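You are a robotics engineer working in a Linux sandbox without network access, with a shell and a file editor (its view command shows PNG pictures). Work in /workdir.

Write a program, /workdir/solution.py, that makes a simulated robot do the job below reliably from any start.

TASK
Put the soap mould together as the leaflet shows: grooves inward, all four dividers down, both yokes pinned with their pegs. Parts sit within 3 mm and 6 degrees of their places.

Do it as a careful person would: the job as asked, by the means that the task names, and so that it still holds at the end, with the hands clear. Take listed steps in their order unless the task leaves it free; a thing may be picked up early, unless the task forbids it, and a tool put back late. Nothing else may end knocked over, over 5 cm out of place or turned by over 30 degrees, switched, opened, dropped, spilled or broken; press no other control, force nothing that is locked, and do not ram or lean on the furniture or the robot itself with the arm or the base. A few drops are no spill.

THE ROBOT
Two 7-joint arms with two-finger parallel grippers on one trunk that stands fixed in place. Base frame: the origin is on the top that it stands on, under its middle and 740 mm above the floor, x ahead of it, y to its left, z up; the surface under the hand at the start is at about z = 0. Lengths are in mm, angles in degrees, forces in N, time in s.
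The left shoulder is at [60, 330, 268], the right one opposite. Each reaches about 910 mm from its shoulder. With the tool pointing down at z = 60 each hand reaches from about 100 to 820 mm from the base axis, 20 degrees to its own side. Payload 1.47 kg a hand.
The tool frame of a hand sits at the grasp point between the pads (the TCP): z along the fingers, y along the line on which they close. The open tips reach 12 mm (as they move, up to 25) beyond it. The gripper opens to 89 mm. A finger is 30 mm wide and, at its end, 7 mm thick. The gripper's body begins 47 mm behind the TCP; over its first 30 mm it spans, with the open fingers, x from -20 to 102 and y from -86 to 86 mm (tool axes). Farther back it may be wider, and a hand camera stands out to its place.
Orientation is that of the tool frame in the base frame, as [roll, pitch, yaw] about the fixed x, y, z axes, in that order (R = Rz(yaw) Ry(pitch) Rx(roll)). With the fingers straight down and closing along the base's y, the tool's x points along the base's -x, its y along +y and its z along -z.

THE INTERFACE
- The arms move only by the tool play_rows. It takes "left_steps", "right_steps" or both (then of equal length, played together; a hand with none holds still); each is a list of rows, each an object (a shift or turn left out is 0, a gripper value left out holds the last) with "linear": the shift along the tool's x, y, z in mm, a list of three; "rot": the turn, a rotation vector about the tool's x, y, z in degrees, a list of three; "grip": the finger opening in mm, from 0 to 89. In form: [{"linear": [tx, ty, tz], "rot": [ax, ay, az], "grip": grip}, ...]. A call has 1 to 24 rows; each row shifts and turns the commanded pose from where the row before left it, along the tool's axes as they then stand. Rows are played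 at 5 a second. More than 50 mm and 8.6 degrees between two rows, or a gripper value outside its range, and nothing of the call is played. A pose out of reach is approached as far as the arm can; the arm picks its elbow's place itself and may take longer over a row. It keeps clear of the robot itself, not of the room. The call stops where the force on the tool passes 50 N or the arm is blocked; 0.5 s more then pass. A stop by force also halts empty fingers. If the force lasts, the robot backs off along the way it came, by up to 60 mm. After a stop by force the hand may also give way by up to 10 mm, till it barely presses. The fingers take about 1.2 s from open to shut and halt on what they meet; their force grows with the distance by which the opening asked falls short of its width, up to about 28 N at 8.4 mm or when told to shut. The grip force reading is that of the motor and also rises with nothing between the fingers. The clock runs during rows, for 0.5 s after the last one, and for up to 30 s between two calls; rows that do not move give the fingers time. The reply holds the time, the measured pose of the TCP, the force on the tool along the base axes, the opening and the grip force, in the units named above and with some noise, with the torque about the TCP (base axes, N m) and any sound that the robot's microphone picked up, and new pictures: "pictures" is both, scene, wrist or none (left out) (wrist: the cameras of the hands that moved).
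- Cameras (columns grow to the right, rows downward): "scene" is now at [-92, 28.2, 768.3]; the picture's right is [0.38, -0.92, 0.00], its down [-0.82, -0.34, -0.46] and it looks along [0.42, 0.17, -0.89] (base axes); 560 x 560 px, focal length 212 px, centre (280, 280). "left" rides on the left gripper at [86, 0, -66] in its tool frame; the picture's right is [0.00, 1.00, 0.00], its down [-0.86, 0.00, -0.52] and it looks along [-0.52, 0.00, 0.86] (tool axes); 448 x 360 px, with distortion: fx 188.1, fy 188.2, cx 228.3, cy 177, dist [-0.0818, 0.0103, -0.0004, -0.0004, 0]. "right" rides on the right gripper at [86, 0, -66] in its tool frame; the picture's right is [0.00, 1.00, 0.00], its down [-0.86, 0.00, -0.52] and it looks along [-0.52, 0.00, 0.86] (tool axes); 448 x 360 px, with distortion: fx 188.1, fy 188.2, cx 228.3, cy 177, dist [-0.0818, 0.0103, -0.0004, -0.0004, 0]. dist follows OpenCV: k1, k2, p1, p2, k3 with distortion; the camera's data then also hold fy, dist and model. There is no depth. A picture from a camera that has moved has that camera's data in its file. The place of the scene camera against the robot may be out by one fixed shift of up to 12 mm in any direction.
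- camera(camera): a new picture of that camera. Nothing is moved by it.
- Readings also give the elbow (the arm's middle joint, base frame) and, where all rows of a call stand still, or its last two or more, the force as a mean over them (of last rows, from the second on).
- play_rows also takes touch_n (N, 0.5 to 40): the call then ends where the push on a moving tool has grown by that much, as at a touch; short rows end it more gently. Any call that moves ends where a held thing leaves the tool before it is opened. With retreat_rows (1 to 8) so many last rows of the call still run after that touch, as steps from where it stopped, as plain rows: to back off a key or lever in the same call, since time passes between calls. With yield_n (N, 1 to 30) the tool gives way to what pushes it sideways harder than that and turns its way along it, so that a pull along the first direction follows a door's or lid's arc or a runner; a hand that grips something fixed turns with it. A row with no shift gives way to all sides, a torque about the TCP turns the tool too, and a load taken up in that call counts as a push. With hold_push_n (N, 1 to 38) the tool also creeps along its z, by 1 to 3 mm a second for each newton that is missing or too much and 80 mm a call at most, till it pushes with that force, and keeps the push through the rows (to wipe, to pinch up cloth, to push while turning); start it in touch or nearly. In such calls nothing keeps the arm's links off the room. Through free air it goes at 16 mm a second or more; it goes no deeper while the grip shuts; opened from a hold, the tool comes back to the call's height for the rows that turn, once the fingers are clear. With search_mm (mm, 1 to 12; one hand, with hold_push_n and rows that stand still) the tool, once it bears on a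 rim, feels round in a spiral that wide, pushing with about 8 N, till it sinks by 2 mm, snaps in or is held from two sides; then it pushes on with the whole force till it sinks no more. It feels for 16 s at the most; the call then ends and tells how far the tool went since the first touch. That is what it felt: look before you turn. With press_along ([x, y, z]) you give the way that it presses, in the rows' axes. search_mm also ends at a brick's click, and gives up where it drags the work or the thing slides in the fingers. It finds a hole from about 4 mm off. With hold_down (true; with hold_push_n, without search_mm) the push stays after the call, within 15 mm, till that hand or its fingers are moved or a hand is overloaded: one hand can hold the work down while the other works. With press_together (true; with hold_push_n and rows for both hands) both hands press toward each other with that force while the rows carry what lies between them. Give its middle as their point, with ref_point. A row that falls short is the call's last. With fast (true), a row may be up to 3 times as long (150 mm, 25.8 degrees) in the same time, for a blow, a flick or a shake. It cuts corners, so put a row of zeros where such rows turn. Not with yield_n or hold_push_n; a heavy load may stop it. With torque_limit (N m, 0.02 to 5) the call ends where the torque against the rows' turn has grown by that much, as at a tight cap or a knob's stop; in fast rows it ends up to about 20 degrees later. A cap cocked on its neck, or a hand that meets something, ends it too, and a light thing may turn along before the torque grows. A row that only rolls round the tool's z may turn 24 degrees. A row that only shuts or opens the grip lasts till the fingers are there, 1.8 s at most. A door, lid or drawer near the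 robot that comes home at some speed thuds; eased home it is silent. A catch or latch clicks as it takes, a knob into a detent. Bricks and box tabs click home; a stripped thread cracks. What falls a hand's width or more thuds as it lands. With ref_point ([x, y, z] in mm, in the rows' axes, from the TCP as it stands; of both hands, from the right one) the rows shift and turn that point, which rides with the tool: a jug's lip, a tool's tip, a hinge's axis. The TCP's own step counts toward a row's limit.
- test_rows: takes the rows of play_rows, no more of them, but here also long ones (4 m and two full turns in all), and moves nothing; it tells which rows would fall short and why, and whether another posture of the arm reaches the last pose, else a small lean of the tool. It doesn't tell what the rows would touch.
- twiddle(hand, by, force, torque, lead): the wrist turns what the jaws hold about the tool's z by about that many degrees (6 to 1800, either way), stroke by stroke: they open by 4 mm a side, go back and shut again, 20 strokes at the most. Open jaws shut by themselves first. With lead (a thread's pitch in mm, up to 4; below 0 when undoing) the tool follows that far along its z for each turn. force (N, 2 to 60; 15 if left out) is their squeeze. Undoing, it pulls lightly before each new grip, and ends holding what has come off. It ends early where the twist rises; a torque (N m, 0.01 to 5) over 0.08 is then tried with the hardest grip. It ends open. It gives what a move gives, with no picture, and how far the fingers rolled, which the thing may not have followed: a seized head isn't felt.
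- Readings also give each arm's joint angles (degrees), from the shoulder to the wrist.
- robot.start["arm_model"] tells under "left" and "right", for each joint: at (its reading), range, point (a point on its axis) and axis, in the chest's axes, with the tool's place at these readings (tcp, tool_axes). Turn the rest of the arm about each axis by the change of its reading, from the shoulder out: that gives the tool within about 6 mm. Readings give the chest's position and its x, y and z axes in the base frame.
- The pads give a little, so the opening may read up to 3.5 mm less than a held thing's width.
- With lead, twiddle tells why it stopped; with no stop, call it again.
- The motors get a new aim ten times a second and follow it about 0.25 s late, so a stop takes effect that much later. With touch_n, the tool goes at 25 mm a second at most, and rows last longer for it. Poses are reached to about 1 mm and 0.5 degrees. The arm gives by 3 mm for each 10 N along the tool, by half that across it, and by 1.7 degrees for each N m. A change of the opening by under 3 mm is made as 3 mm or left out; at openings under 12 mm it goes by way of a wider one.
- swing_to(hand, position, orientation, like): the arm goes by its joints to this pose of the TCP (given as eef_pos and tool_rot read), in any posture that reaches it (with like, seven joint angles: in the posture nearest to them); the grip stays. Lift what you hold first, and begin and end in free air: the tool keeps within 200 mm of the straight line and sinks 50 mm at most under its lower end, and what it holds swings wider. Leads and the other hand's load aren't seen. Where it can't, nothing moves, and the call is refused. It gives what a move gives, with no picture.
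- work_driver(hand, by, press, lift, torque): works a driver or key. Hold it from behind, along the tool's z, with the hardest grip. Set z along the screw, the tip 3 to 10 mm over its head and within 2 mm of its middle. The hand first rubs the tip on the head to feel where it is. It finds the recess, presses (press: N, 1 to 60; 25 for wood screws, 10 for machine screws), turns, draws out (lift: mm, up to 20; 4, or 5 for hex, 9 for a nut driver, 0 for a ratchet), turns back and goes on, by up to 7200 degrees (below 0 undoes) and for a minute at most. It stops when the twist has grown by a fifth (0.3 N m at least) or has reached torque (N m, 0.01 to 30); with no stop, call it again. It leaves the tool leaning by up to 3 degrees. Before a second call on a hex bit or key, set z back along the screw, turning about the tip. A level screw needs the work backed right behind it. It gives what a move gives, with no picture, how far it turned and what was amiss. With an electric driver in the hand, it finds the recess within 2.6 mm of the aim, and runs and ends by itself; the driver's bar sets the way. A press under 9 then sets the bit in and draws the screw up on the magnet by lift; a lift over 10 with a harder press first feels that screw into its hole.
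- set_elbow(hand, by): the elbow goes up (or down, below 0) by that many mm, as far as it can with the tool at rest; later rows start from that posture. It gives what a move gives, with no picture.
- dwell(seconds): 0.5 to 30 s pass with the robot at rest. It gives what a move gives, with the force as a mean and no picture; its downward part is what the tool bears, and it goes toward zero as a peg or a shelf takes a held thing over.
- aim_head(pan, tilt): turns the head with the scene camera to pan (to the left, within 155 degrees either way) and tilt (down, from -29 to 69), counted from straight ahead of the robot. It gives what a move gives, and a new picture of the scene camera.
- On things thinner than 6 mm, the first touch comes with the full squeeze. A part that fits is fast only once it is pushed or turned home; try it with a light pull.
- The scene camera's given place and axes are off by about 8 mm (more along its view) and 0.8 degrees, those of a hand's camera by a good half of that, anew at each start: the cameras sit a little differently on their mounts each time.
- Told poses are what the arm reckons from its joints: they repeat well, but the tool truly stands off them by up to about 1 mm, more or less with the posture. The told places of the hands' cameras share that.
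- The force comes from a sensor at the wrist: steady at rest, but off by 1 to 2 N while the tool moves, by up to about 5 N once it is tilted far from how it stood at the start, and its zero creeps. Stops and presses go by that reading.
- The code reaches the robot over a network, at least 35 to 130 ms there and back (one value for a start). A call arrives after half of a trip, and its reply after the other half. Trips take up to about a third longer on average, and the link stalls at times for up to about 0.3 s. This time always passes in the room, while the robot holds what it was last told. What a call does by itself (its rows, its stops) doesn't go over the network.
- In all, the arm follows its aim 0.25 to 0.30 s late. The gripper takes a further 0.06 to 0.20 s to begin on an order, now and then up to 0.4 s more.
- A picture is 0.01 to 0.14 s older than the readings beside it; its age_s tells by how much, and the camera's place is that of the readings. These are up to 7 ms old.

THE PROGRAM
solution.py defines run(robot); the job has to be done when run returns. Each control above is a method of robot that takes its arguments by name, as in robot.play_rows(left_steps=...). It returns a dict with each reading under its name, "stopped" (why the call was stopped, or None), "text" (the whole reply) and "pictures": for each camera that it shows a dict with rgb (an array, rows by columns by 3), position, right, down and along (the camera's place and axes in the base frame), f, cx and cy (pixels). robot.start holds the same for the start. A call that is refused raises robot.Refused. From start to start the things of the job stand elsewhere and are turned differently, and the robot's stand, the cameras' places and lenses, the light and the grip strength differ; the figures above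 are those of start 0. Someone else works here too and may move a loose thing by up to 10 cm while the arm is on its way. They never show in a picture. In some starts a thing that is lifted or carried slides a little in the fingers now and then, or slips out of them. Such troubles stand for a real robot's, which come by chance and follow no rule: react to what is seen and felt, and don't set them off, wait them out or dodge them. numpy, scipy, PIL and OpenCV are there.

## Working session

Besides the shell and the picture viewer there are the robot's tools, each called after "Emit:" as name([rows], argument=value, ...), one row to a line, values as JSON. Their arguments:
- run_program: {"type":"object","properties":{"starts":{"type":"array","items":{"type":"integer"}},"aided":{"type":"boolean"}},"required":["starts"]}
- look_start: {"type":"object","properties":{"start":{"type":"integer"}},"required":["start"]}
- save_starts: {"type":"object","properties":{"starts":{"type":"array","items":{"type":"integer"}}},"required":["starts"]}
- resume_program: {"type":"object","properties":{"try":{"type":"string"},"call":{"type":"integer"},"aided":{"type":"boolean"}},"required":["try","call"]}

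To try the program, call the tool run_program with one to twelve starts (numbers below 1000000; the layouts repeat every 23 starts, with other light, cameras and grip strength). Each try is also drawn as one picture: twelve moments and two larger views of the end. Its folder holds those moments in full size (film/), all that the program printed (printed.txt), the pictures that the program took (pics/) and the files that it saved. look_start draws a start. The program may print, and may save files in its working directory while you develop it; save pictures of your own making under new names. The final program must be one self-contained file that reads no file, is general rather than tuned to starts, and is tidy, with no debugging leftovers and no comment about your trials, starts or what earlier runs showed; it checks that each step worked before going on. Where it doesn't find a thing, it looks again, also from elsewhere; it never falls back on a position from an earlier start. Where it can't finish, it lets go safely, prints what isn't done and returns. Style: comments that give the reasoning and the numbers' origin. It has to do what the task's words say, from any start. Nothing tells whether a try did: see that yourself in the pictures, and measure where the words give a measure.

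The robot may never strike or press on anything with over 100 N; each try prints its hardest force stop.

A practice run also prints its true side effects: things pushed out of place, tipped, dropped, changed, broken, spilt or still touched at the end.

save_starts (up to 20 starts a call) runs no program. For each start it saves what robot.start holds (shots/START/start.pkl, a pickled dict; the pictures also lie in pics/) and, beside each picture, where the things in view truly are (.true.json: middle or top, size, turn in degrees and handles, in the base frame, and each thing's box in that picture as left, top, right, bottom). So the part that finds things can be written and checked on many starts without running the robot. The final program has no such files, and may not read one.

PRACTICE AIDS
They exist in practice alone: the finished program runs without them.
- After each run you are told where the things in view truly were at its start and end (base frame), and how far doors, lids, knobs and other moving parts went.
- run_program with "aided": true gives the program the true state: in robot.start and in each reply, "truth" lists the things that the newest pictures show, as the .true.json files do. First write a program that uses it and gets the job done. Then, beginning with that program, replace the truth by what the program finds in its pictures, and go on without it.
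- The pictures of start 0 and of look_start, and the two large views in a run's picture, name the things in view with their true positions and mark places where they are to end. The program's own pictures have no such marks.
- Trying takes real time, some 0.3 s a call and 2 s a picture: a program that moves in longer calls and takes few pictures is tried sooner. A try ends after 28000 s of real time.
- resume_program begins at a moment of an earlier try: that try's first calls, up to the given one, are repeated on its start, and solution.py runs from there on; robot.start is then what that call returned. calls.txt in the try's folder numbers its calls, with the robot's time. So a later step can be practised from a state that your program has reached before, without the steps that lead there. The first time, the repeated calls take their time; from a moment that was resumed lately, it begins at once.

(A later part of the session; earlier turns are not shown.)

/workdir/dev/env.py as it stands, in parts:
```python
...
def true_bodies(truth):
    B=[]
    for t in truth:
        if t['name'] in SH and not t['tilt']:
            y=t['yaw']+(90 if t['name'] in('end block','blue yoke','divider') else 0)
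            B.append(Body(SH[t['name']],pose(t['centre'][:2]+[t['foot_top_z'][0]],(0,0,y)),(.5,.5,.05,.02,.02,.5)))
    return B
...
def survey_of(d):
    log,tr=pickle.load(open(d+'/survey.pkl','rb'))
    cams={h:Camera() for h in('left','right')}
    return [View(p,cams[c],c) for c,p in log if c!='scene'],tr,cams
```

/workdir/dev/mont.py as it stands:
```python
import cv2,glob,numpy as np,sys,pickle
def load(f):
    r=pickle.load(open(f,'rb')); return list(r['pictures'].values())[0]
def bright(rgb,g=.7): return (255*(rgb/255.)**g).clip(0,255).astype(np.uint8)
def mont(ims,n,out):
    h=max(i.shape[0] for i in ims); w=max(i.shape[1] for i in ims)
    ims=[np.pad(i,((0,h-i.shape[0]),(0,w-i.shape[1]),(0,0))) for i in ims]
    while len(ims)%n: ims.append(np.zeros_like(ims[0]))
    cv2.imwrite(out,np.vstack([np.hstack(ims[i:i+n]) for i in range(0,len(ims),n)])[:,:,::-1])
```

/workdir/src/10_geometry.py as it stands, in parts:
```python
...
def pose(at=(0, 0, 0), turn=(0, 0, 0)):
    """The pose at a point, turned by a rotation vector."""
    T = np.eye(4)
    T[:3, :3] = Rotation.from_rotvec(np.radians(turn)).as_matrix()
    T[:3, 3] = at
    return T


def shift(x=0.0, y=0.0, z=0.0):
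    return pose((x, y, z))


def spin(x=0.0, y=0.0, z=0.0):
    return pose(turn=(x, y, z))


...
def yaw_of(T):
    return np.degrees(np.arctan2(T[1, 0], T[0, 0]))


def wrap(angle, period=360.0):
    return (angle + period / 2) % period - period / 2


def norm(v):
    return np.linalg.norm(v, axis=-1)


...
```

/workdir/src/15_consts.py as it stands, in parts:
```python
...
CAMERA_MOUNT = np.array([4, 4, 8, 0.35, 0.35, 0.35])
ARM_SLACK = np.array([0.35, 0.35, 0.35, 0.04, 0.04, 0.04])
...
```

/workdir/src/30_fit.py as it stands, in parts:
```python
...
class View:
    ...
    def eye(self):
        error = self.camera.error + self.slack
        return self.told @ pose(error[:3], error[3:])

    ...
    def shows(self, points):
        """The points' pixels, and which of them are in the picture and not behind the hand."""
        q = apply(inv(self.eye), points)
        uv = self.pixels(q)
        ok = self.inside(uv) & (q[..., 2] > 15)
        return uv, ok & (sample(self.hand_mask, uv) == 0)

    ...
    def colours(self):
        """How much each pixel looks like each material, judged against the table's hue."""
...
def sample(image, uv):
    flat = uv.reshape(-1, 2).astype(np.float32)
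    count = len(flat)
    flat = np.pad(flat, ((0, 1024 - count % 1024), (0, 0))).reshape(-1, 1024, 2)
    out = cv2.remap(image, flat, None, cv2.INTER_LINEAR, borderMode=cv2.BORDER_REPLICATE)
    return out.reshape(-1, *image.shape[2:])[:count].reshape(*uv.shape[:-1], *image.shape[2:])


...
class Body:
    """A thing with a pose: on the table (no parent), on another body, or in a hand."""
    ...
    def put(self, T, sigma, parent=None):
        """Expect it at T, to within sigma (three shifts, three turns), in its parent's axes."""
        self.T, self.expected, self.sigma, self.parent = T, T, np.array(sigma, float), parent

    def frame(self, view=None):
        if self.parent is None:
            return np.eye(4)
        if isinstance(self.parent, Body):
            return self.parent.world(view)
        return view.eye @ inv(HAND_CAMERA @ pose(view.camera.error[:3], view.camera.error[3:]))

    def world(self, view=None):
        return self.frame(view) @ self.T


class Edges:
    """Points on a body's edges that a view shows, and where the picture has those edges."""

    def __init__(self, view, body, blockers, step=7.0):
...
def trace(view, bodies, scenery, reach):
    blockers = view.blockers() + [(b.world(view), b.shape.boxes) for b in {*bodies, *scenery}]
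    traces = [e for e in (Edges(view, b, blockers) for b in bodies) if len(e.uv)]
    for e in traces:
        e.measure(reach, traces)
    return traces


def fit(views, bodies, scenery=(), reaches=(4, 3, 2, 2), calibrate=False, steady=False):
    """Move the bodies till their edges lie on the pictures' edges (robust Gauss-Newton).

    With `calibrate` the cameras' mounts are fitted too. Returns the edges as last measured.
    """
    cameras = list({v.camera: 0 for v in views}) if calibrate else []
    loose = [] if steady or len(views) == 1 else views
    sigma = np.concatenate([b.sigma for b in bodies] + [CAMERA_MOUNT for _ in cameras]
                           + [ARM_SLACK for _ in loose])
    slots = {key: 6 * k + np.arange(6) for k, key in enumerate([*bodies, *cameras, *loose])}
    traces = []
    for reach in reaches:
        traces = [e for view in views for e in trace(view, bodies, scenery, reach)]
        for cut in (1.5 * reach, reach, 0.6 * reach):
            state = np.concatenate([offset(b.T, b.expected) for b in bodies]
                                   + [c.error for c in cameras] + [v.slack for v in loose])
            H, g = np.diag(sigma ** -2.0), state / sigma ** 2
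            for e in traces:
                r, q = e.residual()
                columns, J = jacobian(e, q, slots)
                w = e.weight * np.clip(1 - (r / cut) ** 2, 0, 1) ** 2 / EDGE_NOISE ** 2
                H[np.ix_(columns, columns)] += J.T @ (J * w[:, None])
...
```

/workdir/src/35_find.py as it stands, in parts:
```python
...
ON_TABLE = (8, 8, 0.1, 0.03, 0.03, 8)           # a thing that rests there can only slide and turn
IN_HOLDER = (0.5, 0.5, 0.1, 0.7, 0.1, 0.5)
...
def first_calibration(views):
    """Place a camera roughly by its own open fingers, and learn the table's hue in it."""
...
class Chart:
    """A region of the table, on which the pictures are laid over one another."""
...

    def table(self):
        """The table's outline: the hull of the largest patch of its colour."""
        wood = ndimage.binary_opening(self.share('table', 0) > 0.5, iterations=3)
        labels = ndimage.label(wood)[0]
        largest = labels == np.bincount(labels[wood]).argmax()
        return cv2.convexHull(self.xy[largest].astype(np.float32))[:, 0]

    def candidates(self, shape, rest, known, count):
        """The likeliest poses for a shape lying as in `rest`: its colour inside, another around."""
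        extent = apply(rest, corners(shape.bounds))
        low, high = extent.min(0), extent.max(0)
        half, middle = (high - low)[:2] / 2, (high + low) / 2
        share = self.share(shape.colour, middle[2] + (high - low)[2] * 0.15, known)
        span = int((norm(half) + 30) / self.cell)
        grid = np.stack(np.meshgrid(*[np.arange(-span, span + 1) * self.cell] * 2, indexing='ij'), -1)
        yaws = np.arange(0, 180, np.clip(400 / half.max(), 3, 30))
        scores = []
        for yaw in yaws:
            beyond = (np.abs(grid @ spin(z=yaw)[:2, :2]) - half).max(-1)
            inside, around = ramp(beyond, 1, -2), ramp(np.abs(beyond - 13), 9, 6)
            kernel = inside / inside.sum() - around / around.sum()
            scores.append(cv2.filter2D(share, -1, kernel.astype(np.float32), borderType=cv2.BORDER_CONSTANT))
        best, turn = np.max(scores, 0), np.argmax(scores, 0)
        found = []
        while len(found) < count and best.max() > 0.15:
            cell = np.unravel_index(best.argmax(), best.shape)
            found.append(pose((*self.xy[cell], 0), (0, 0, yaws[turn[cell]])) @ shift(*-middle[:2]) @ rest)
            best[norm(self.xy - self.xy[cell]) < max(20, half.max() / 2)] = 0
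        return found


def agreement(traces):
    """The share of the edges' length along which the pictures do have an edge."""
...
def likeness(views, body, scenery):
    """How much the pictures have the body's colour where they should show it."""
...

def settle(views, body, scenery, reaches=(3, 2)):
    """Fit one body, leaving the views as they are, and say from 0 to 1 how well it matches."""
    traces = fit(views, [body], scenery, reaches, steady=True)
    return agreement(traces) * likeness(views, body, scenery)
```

View /workdir/start0/pics/000_scene.png

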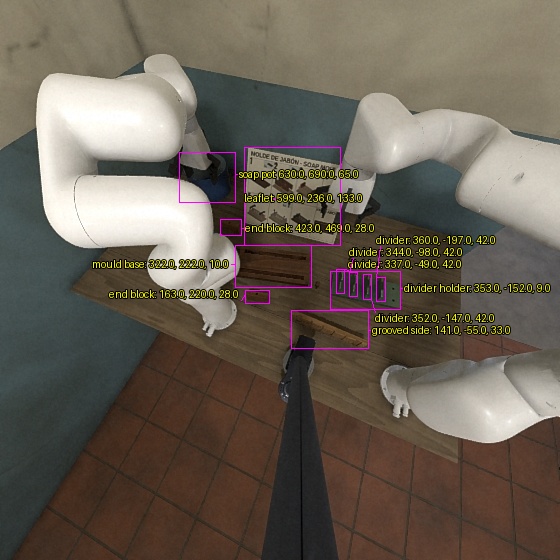

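View /workdir/dev/lay0.png

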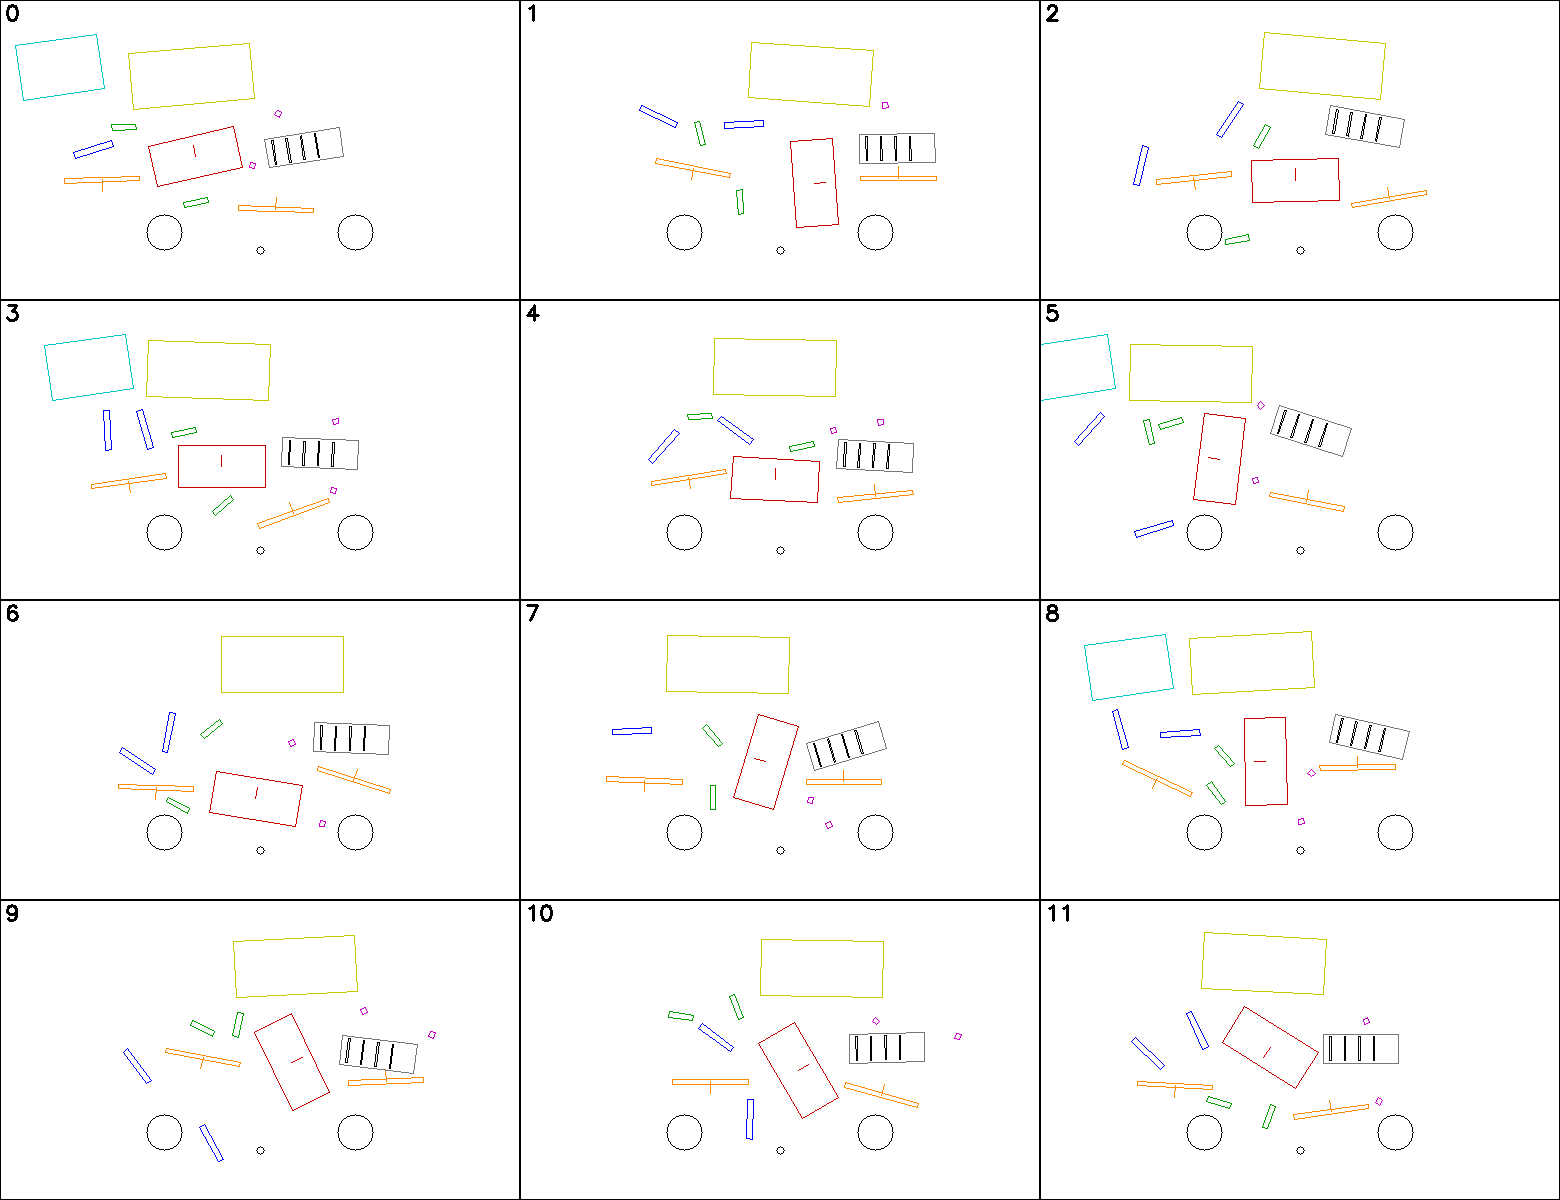

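View /workdir/dev/lay1.png

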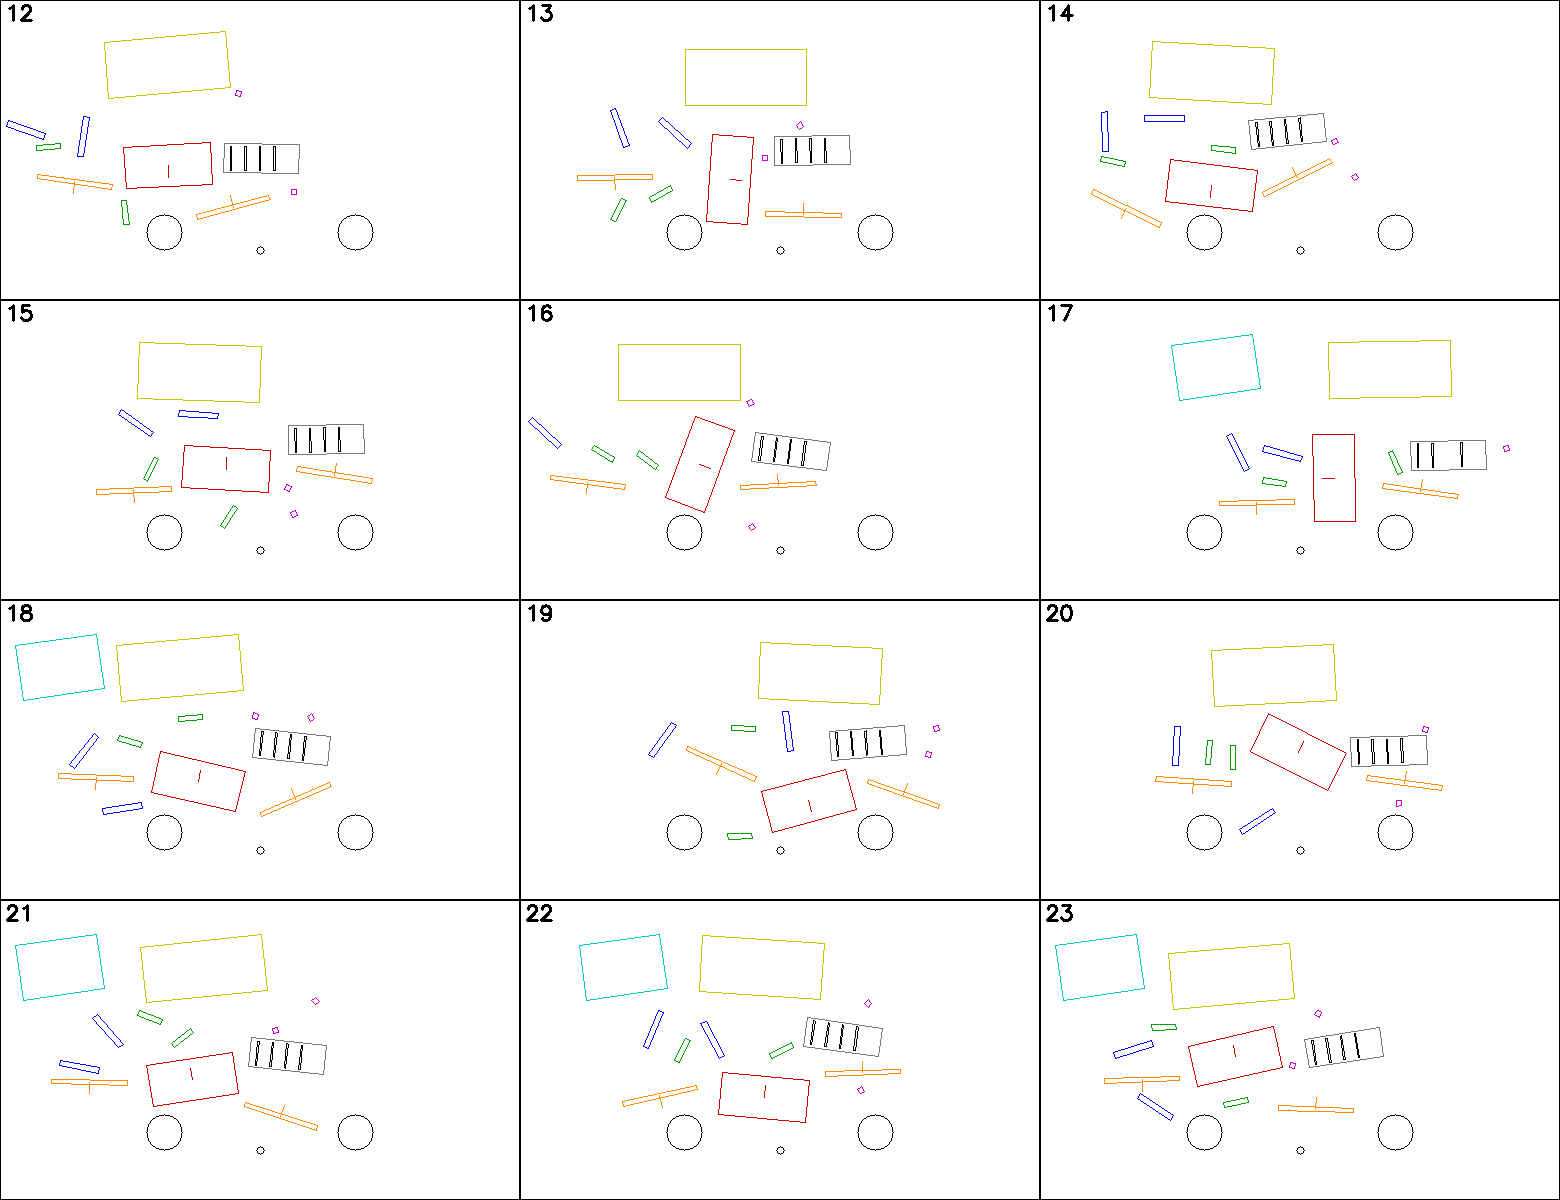

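```bash
cd /workdir; python - <<'E'
import pickle,numpy as np
s=pickle.load(open('shots/0/start.pkl','rb'))
print([k for k in s])
for h in('left','right'):
    for k,v in s['arm_model'][h].items(): print(h,k,np.round(np.array(v,float),2).tolist())
E
cd dev; cat > v1.py <<'E'
from env import *
V,tr,cams=survey_of('../runs/008_start20')
mont([bright(v.rgb) for v in V],4,'a.png')
print([ (t['name'],t['centre'],t['yaw'],t['tilt'],t['size']) for t in tr if t['name'] in('locking peg','leaflet','soap pot')])
E
python v1.py
```

```text
['stopped', 'text', 'time', 'left_eef_pos', 'left_tool_rot', 'left_ft_force', 'left_wrist_torque', 'left_gripper_width', 'left_finger_force', 'left_joint angles', 'left_elbow', 'right_eef_pos', 'right_tool_rot', 'right_ft_force', 'right_wrist_torque', 'right_gripper_width', 'right_finger_force', 'right_joint angles', 'right_elbow', 'chest position', 'chest axes', 'head pan, tilt', 'pictures', 'arm_model']
left at [-60.28, -22.37, 28.29, 125.41, 10.62, 74.69, 143.31]
left range [[-175.0, 175.0], [-116.0, 118.0], [-175.0, 175.0], [-3.0, 181.0], [-175.0, 175.0], [-95.0, 178.0], [-175.0, 175.0]]
left point [[60.0, 330.0, 0.0], [60.0, 330.0, 0.0], [4.7, 233.1, 271.0], [47.5, 257.9, 288.6], [337.2, 455.7, 272.1], [337.2, 455.7, 272.1], [398.2, 501.3, 175.2]]
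left axis [[0.0, 0.0, -1.0], [-0.87, 0.5, 0.0], [0.19, 0.33, -0.92], [-0.55, 0.82, 0.18], [-0.77, -0.58, 0.26], [-0.6, 0.8, 0.0], [0.0, -0.0, 1.0]]
left slides [0.0, 0.0, 0.0, 0.0, 0.0, 0.0, 0.0]
left tcp [398.1, 501.7, 25.4]
left tool_axes [[-1.0, 0.0, 0.0], [0.0, 1.0, 0.0], [-0.0, 0.0, -1.0]]
right at [43.13, 2.05, 4.53, 102.84, -0.14, 75.25, -132.25]
right range [[-175.0, 175.0], [-116.0, 118.0], [-175.0, 175.0], [-3.0, 181.0], [-175.0, 175.0], [-95.0, 178.0], [-175.0, 175.0]]
right point [[60.0, -330.0, 0.0], [60.0, -330.0, 0.0], [67.7, -322.8, 292.8], [103.0, -284.0, 291.0], [339.3, -24.7, 277.9], [339.3, -24.7, 277.9], [390.3, 31.4, 180.7]]
right axis [[0.0, 0.0, 1.0], [-0.68, 0.73, 0.0], [0.03, 0.02, 1.0], [-0.74, 0.67, 0.0], [0.65, 0.71, -0.26], [-0.74, 0.67, 0.0], [-0.0, -0.0, -1.0]]
right slides [0.0, 0.0, 0.0, 0.0, 0.0, 0.0, 0.0]
right tcp [390.0, 31.2, 30.9]
right tool_axes [[-1.0, 0.0, 0.0], [0.0, 1.0, -0.0], [-0.0, -0.0, -1.0]]
[('locking peg', [161.0, -342.0, 9.0], 94.0, 90, [18.0, 18.0, 49.0]), ('locking peg', [416.0, -432.0, 25.0], -103.0, 0, [18.0, 18.0, 49.0]), ('soap pot', [630.0, 490.0, 65.0], -82.0, 0, [281.0, 190.0, 130.0]), ('leaflet', [601.0, 90.0, 133.0], -87.0, 0, [420.0, 193.0, 265.0])]
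```

View /workdir/dev/a.png

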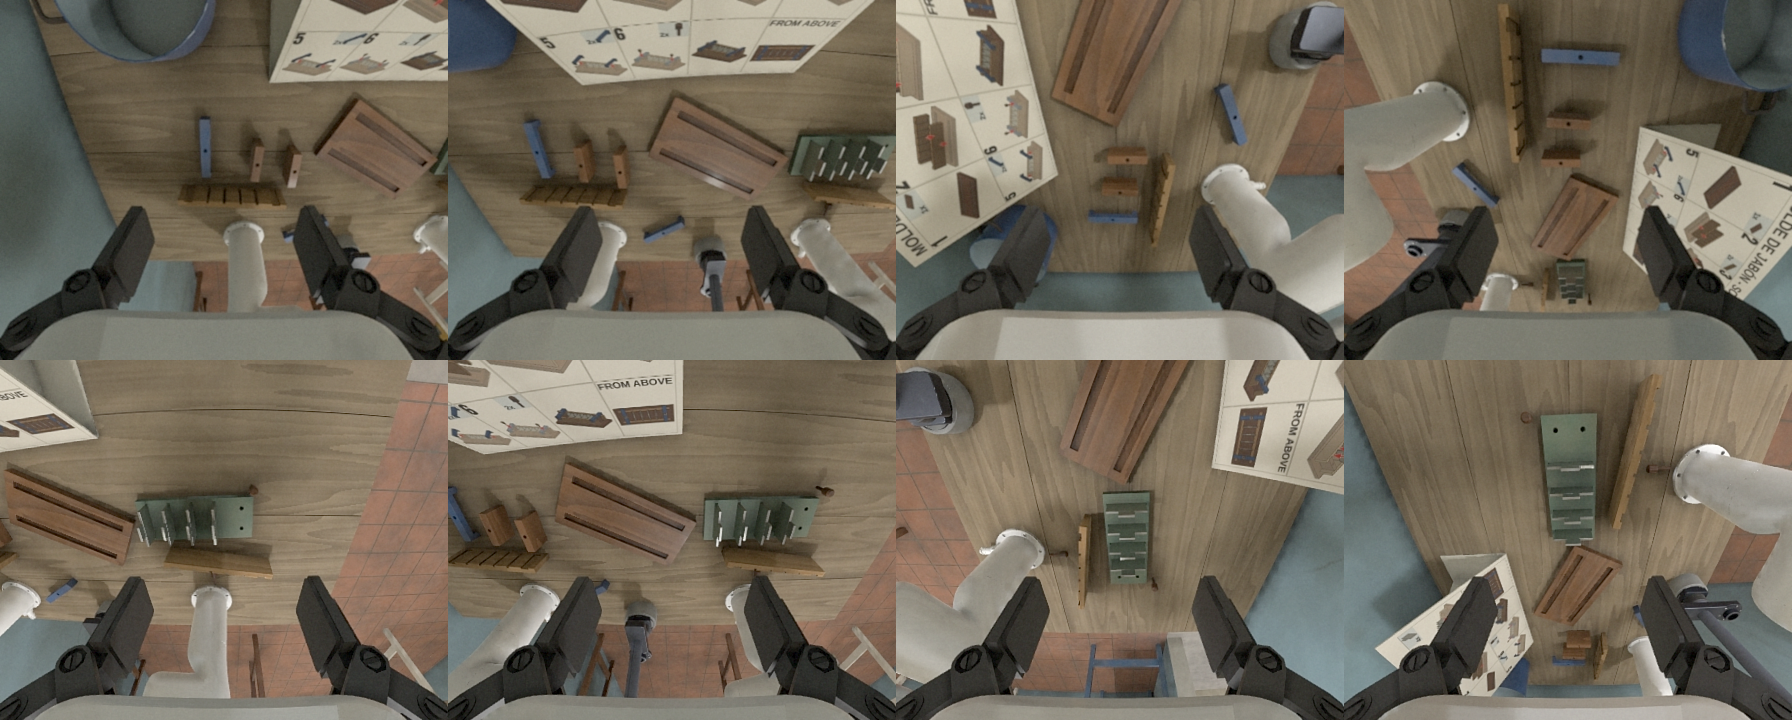

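```bash
cd /workdir; python - <<'E'
import re
p='src/30_fit.py'; s=open(p).read()
s=s.replace('''    def world(self, view=None):
        return self.frame(view) @ self.T
''','''    def world(self, view=None):
        return self.frame(view) @ self.T

    @property
    def root(self):
        return self.parent.root if isinstance(self.parent, Body) else self
''')
s=s.replace('''def fit(views, bodies, scenery=(), reaches=(4, 3, 2, 2), calibrate=False, steady=False):
    """Move the bodies till their edges lie on the pictures' edges (robust Gauss-Newton).

    With `calibrate` the cameras' mounts are fitted too. Returns the edges as last measured.
    """
    cameras = list({v.camera: 0 for v in views}) if calibrate else []
    loose = [] if steady or len(views) == 1 else views
    sigma = np.concatenate([b.sigma for b in bodies] + [CAMERA_MOUNT for _ in cameras]
                           + [ARM_SLACK for _ in loose])
    slots = {key: 6 * k + np.arange(6) for k, key in enumerate([*bodies, *cameras, *loose])}
    traces = []
    for reach in reaches:
        traces = [e for view in views for e in trace(view, bodies, scenery, reach)]
''','''def fit(views, shown, scenery=(), reaches=(4, 3, 2, 2), calibrate=False, only=None):
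    """Move the bodies till their edges lie on the pictures' edges (robust Gauss-Newton).

    With `calibrate` the cameras' mounts are fitted too; with `only`, nothing moves but that body
    and what it carries. Returns the edges as last measured.
    """
    bodies = [only] if only else shown
    cameras = list({v.camera: 0 for v in views}) if calibrate else []
    loose = [] if only or len(views) == 1 else views
    sigma = np.concatenate([b.sigma for b in bodies] + [CAMERA_MOUNT for _ in cameras]
                           + [ARM_SLACK for _ in loose])
    slots = {key: 6 * k + np.arange(6) for k, key in enumerate([*bodies, *cameras, *loose])}
    traces = []
    for reach in reaches:
        traces = [e for view in views for e in trace(view, shown, scenery, reach)]
''')
open(p,'w').write(s)

p='src/35_find.py'; s=open(p).read()
a=s.index('    def table(self):'); b=s.index('    def candidates')
s=s[:a]+'''    def bare(self):
        """The cells where one picture or another shows bare table."""
        points = np.concatenate([self.xy, np.zeros_like(self.xy[..., :1])], -1)
        seen = np.zeros(self.xy.shape[:2], bool)
        for view in self.views:
            uv, ok = view.shows(points)
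            wood = cv2.erode(cv2.medianBlur(view.colours['table'], 5), np.ones((3, 3), np.uint8))
            seen |= ok & (sample(wood, uv) > 0.5) & (norm(points - view.eye[:3, 3]) < 750)
        return seen

'''+s[b:]
a=s.index('def settle')
s=s[:a]+'''def family(body, bodies):
    """A body and all that rests on it."""
    return [body] + [b for b in bodies if b.root is body and b is not body]


def settle(views, body, bodies, reaches=(3, 2)):
    """Fit one body with what it carries, and say from 0 to 1 how well the pictures match it."""
    traces = fit(views, family(body, bodies), bodies, reaches, only=body)
    return agreement(traces) * likeness(views, body, bodies)


def search(chart, body, bodies, rests=(np.eye(4),)):
    """Try the body at the chart's likeliest places; leave it at the best, and return that match."""
    others = [b for b in bodies if b.root is not body]
    best = 0.0, body.T
    for rest in rests:
        for T in chart.candidates(body.shape, rest, others, 3):
            for half_turn in (0, 180):
                body.put(T(half_turn), ON_TABLE)
                best = max(best, (settle(chart.views, body, bodies), body.T), key=lambda b: b[0])
    body.put(best[1], ON_TABLE)
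    return best[0]
'''
s=s.replace('''            found.append(pose((*self.xy[cell], 0), (0, 0, yaws[turn[cell]])) @ shift(*-middle[:2]) @ rest)
''','''            found += [pose((*self.xy[cell], 0), (0, 0, yaws[turn[cell]] + half_turn)) @ shift(*-middle[:2]) @ rest
                      for half_turn in (0, 180)]
''').replace("while len(found) < count and","while len(found) < 2 * count and")
s=s.replace('''            for half_turn in (0, 180):
                body.put(T(half_turn), ON_TABLE)
                best = max(best, (settle(chart.views, body, bodies), body.T), key=lambda b: b[0])
''','''            body.put(T, ON_TABLE)
            best = max(best, (settle(chart.views, body, bodies), body.T), key=lambda b: b[0])
''')
open(p,'w').write(s)
E
cd dev; cat > det.py <<'E'
from env import *
LY=shift(z=9)@spin(y=90)@shift(z=-25)
ims=[]
for d in sorted(glob.glob('../runs/00[78]_start*')):
    t0=time.time()
    V,tr,cams=survey_of(d);B=true_bodies(tr)
    for h in cams: first_calibration([v for v in V if v.hand==h])
    e0=[c.error.copy() for c in cams.values()]
    c8=Chart(V,(-200,-1100),(900,1300),8);bare=c8.bare()
    wood=ndimage.binary_opening(bare,iterations=4)
    lab=ndimage.label(ndimage.binary_dilation(wood,iterations=5))[0]*wood
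    tab=c8.xy[lab==np.bincount(lab[wood]).argmax()]
    lo,hi=tab.min(0),tab.max(0)
    ims.append(np.dstack([bare*255,wood*255,(lab==np.bincount(lab[wood]).argmax())*255]).astype(np.uint8)[::-1,::-1])
    ch=Chart(V,lo,hi);known=[];out=[]
    for sh in(BASE,HOLDER,SIDE,SIDE,YOKE,YOKE,END,END,PEG,PEG):
        b=Body(sh,np.eye(4),ON_TABLE)
        kids=[Body(DIVIDER,pose((x,0,HOLDER_FLOOR),(0,0,90)),IN_HOLDER,b) for x in HOLDER_X] if sh is HOLDER else []
        s=search(ch,b,known+kids,[np.eye(4)]+[LY]*(sh is PEG));known+=[b]+kids
        if sh in(HOLDER,) or len(known)==10: fit(V,known,reaches=(3,2,2),calibrate=True)
        t=min([t for t in B if t.shape is sh],key=lambda t:norm(b.T[:3,3]-t.T[:3,3]))
        out.append('%s %.2f/%.0f/%.0f'%(sh.name[:4],s,norm(b.T[:3,3]-t.T[:3,3]),0 if sh is PEG else wrap(yaw_of(b.T)-yaw_of(t.T),360 if sh in(SIDE,HOLDER) else 180)))
    for sh in(YOKE,END,PEG): out.append('x%.2f'%search(ch,Body(sh,np.eye(4),ON_TABLE),known))
    fit(V,known,reaches=(3,2,2),calibrate=True)
    print(d[-8:],lo,hi,[t['centre'][1]+250 for t in tr if t['name']=='soap pot'],*[(c.error-e)[:3].round(1) for c,e in zip(cams.values(),e0)],'%.1fs'%(time.time()-t0))
    print('    ',' '.join(out))
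mont(ims,4,'a.png')
E
python det.py
```

```text
_start12 [ -72 -412] [760 980] [] [ 0.6 -0.1 -5.1] [-0.2 -0.5 -2.6] 12.4s
     moul 0.56/2/1 divi 0.61/1/0 groo 0.76/1/-1 groo 0.70/2/-180 yoke 0.86/2/-0 yoke 0.78/2/0 end  0.76/2/-1 end  0.86/1/-1 peg 0.79/0/0 peg 0.66/2/0 x0.16 x0.30 x0.32
_start17 [ -72 -900] [760 524] [540.0] [-0.4  1.2 -2.8] [ 0.3  0.4 -2.5] 13.1s
     moul 0.53/2/0 divi 0.63/1/0 groo 0.72/1/0 groo 0.67/1/1 yoke 0.89/0/0 yoke 0.89/1/1 end  0.87/1/0 end  0.87/1/1 peg 0.72/2/0 peg 0.50/3/0 x0.11 x0.10 x0.34
8_start0 [ -72 -508] [768 924] [940.0] [ 0.2  0.6 -3.1] [ 0.8  0.5 -2.1] 12.4s
     moul 0.71/1/0 divi 0.59/1/-0 groo 0.75/1/-0 groo 0.72/1/0 yoke 0.83/0/-0 yoke 0.78/1/-0 end  0.82/1/-0 end  0.76/1/0 peg 0.76/0/0 peg 0.66/0/0 x0.17 x0.11 x0.23
8_start1 [ -72 -756] [792 668] [690.0] [ 0.4  1.  -2.4] [-1.   0.5 -1.4] 11.1s
     moul 0.49/1/0 divi 0.35/2/-0 groo 0.53/2/1 groo 0.36/5/-0 yoke 0.85/1/-0 yoke 0.83/2/-0 end  0.76/1/0 end  0.74/1/1 peg 0.68/1/0 peg 0.65/1/0 x0.14 x0.10 x0.13
_start10 [ -72 -804] [768 620] [640.0] [ 1.1  0.4 -3.4] [ 0.4  0.9 -3.5] 11.8s
     moul 0.66/2/-1 divi 0.60/0/0 groo 0.72/1/0 groo 0.70/1/-0 yoke 0.87/1/-0 yoke 0.81/2/0 end  0.90/1/-0 end  0.08/963/-22 peg 0.74/1/0 peg 0.60/0/0 x0.09 x0.05 x0.17
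8_start2 [ -80 -700] [760 724] [740.0] [-0.9  0.9 -2.1] [ 0.9 -0.4 -3.2] 11.6s
     moul 0.64/3/0 divi 0.71/1/0 groo 0.74/2/-0 groo 0.35/5/3 yoke 0.93/1/0 yoke 0.79/2/0 end  0.86/1/0 end  0.21/839/30 peg 0.70/0/0 peg 0.43/3/0 x0.20 x0.05 x0.23
_start20 [ -80 -700] [784 724] [740.0] [ 0.4  1.4 -3. ] [-0.   3.1 -3. ] 11.4s
     moul 0.42/3/1 divi 0.51/1/-0 groo 0.73/2/0 groo 0.72/2/-0 yoke 0.92/2/-0 yoke 0.79/2/-0 end  0.81/2/0 end  0.83/1/0 peg 0.75/1/0 peg 0.26/596/0 x0.12 x0.07 x0.15
8_start3 [ -72 -604] [760 820] [840.0] [ 0.2  1.  -2.7] [ 0.9  1.3 -2.6] 11.6s
     moul 0.69/1/-0 divi 0.71/1/-0 groo 0.75/2/0 groo 0.72/1/-0 yoke 0.91/1/-0 yoke 0.89/1/-1 end  0.82/1/0 end  0.78/0/0 peg 0.74/1/0 peg 0.57/1/0 x0.18 x0.14 x0.16
8_start4 [ -72 -708] [760 716] [740.0] [ 0.3 -0.3 -3.8] [ 0.6  1.6 -1.1] 10.6s
     moul 0.52/4/0 divi 0.60/1/0 groo 0.74/0/0 groo 0.70/1/1 yoke 0.93/1/0 yoke 0.91/0/-0 end  0.88/1/-0 end  0.84/1/0 peg 0.78/0/0 peg 0.77/1/0 x0.08 x0.05 x0.25
8_start5 [ -72 -412] [784 980] [] [-0.4  1.2 -4.1] [ 0.9  0.8 -3.9] 12.1s
     moul 0.57/1/-1 divi 0.61/0/0 groo 0.71/1/-1 groo 0.61/1/-0 yoke 0.71/3/0 yoke 0.47/2/0 end  0.73/2/-0 end  0.71/2/-1 peg 0.59/1/0 peg 0.56/0/0 x0.07 x0.07 x0.17
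8_start6 [ -72 -700] [768 716] [740.0] [ 2.4  1.5 -2.7] [ 0.1  0.1 -2.2] 10.8s
     moul 0.32/4/1 divi 0.46/1/0 groo 0.69/1/0 groo 0.68/2/0 yoke 0.82/1/0 yoke 0.76/1/-0 end  0.69/1/-1 end  0.06/867/51 peg 0.67/1/0 peg 0.43/420/0 x0.12 x0.03 x0.18
8_start7 [ -80 -604] [760 828] [840.0] [-0.3  0.3 -1. ] [ 0.5  1.1 -0.2] 12.4s
     moul 0.66/2/-0 divi 0.61/1/0 groo 0.57/1/-0 groo 0.24/6/-4 yoke 0.86/0/0 yoke 0.76/2/0 end  0.79/1/-0 end  0.14/862/-37 peg 0.49/2/0 peg 0.50/1/0 x0.13 x0.10 x0.12
8_start8 [ -72 -596] [760 820] [840.0] [ 0.9  2.  -3.8] [ 0.8  1.3 -2.7] 11.9s
     moul 0.75/1/0 divi 0.61/1/0 groo 0.63/1/-0 groo 0.31/6/179 yoke 0.93/1/-0 yoke 0.89/1/-0 end  0.88/1/-0 end  0.86/0/-1 peg 0.61/1/0 peg 0.59/1/0 x0.12 x0.13 x0.13
8_start9 [ -72 -796] [760 620] [640.0] [ 0.4  0.  -1.1] [ 1.1 -0.1 -4.3] 11.0s
     moul 0.62/2/0 divi 0.71/1/-0 groo 0.56/2/-0 groo 0.16/7/0 yoke 0.88/3/0 yoke 0.80/2/-0 end  0.81/1/1 end  0.86/2/-1 peg 0.78/1/0 peg 0.68/1/0 x0.07 x0.05 x0.18
```

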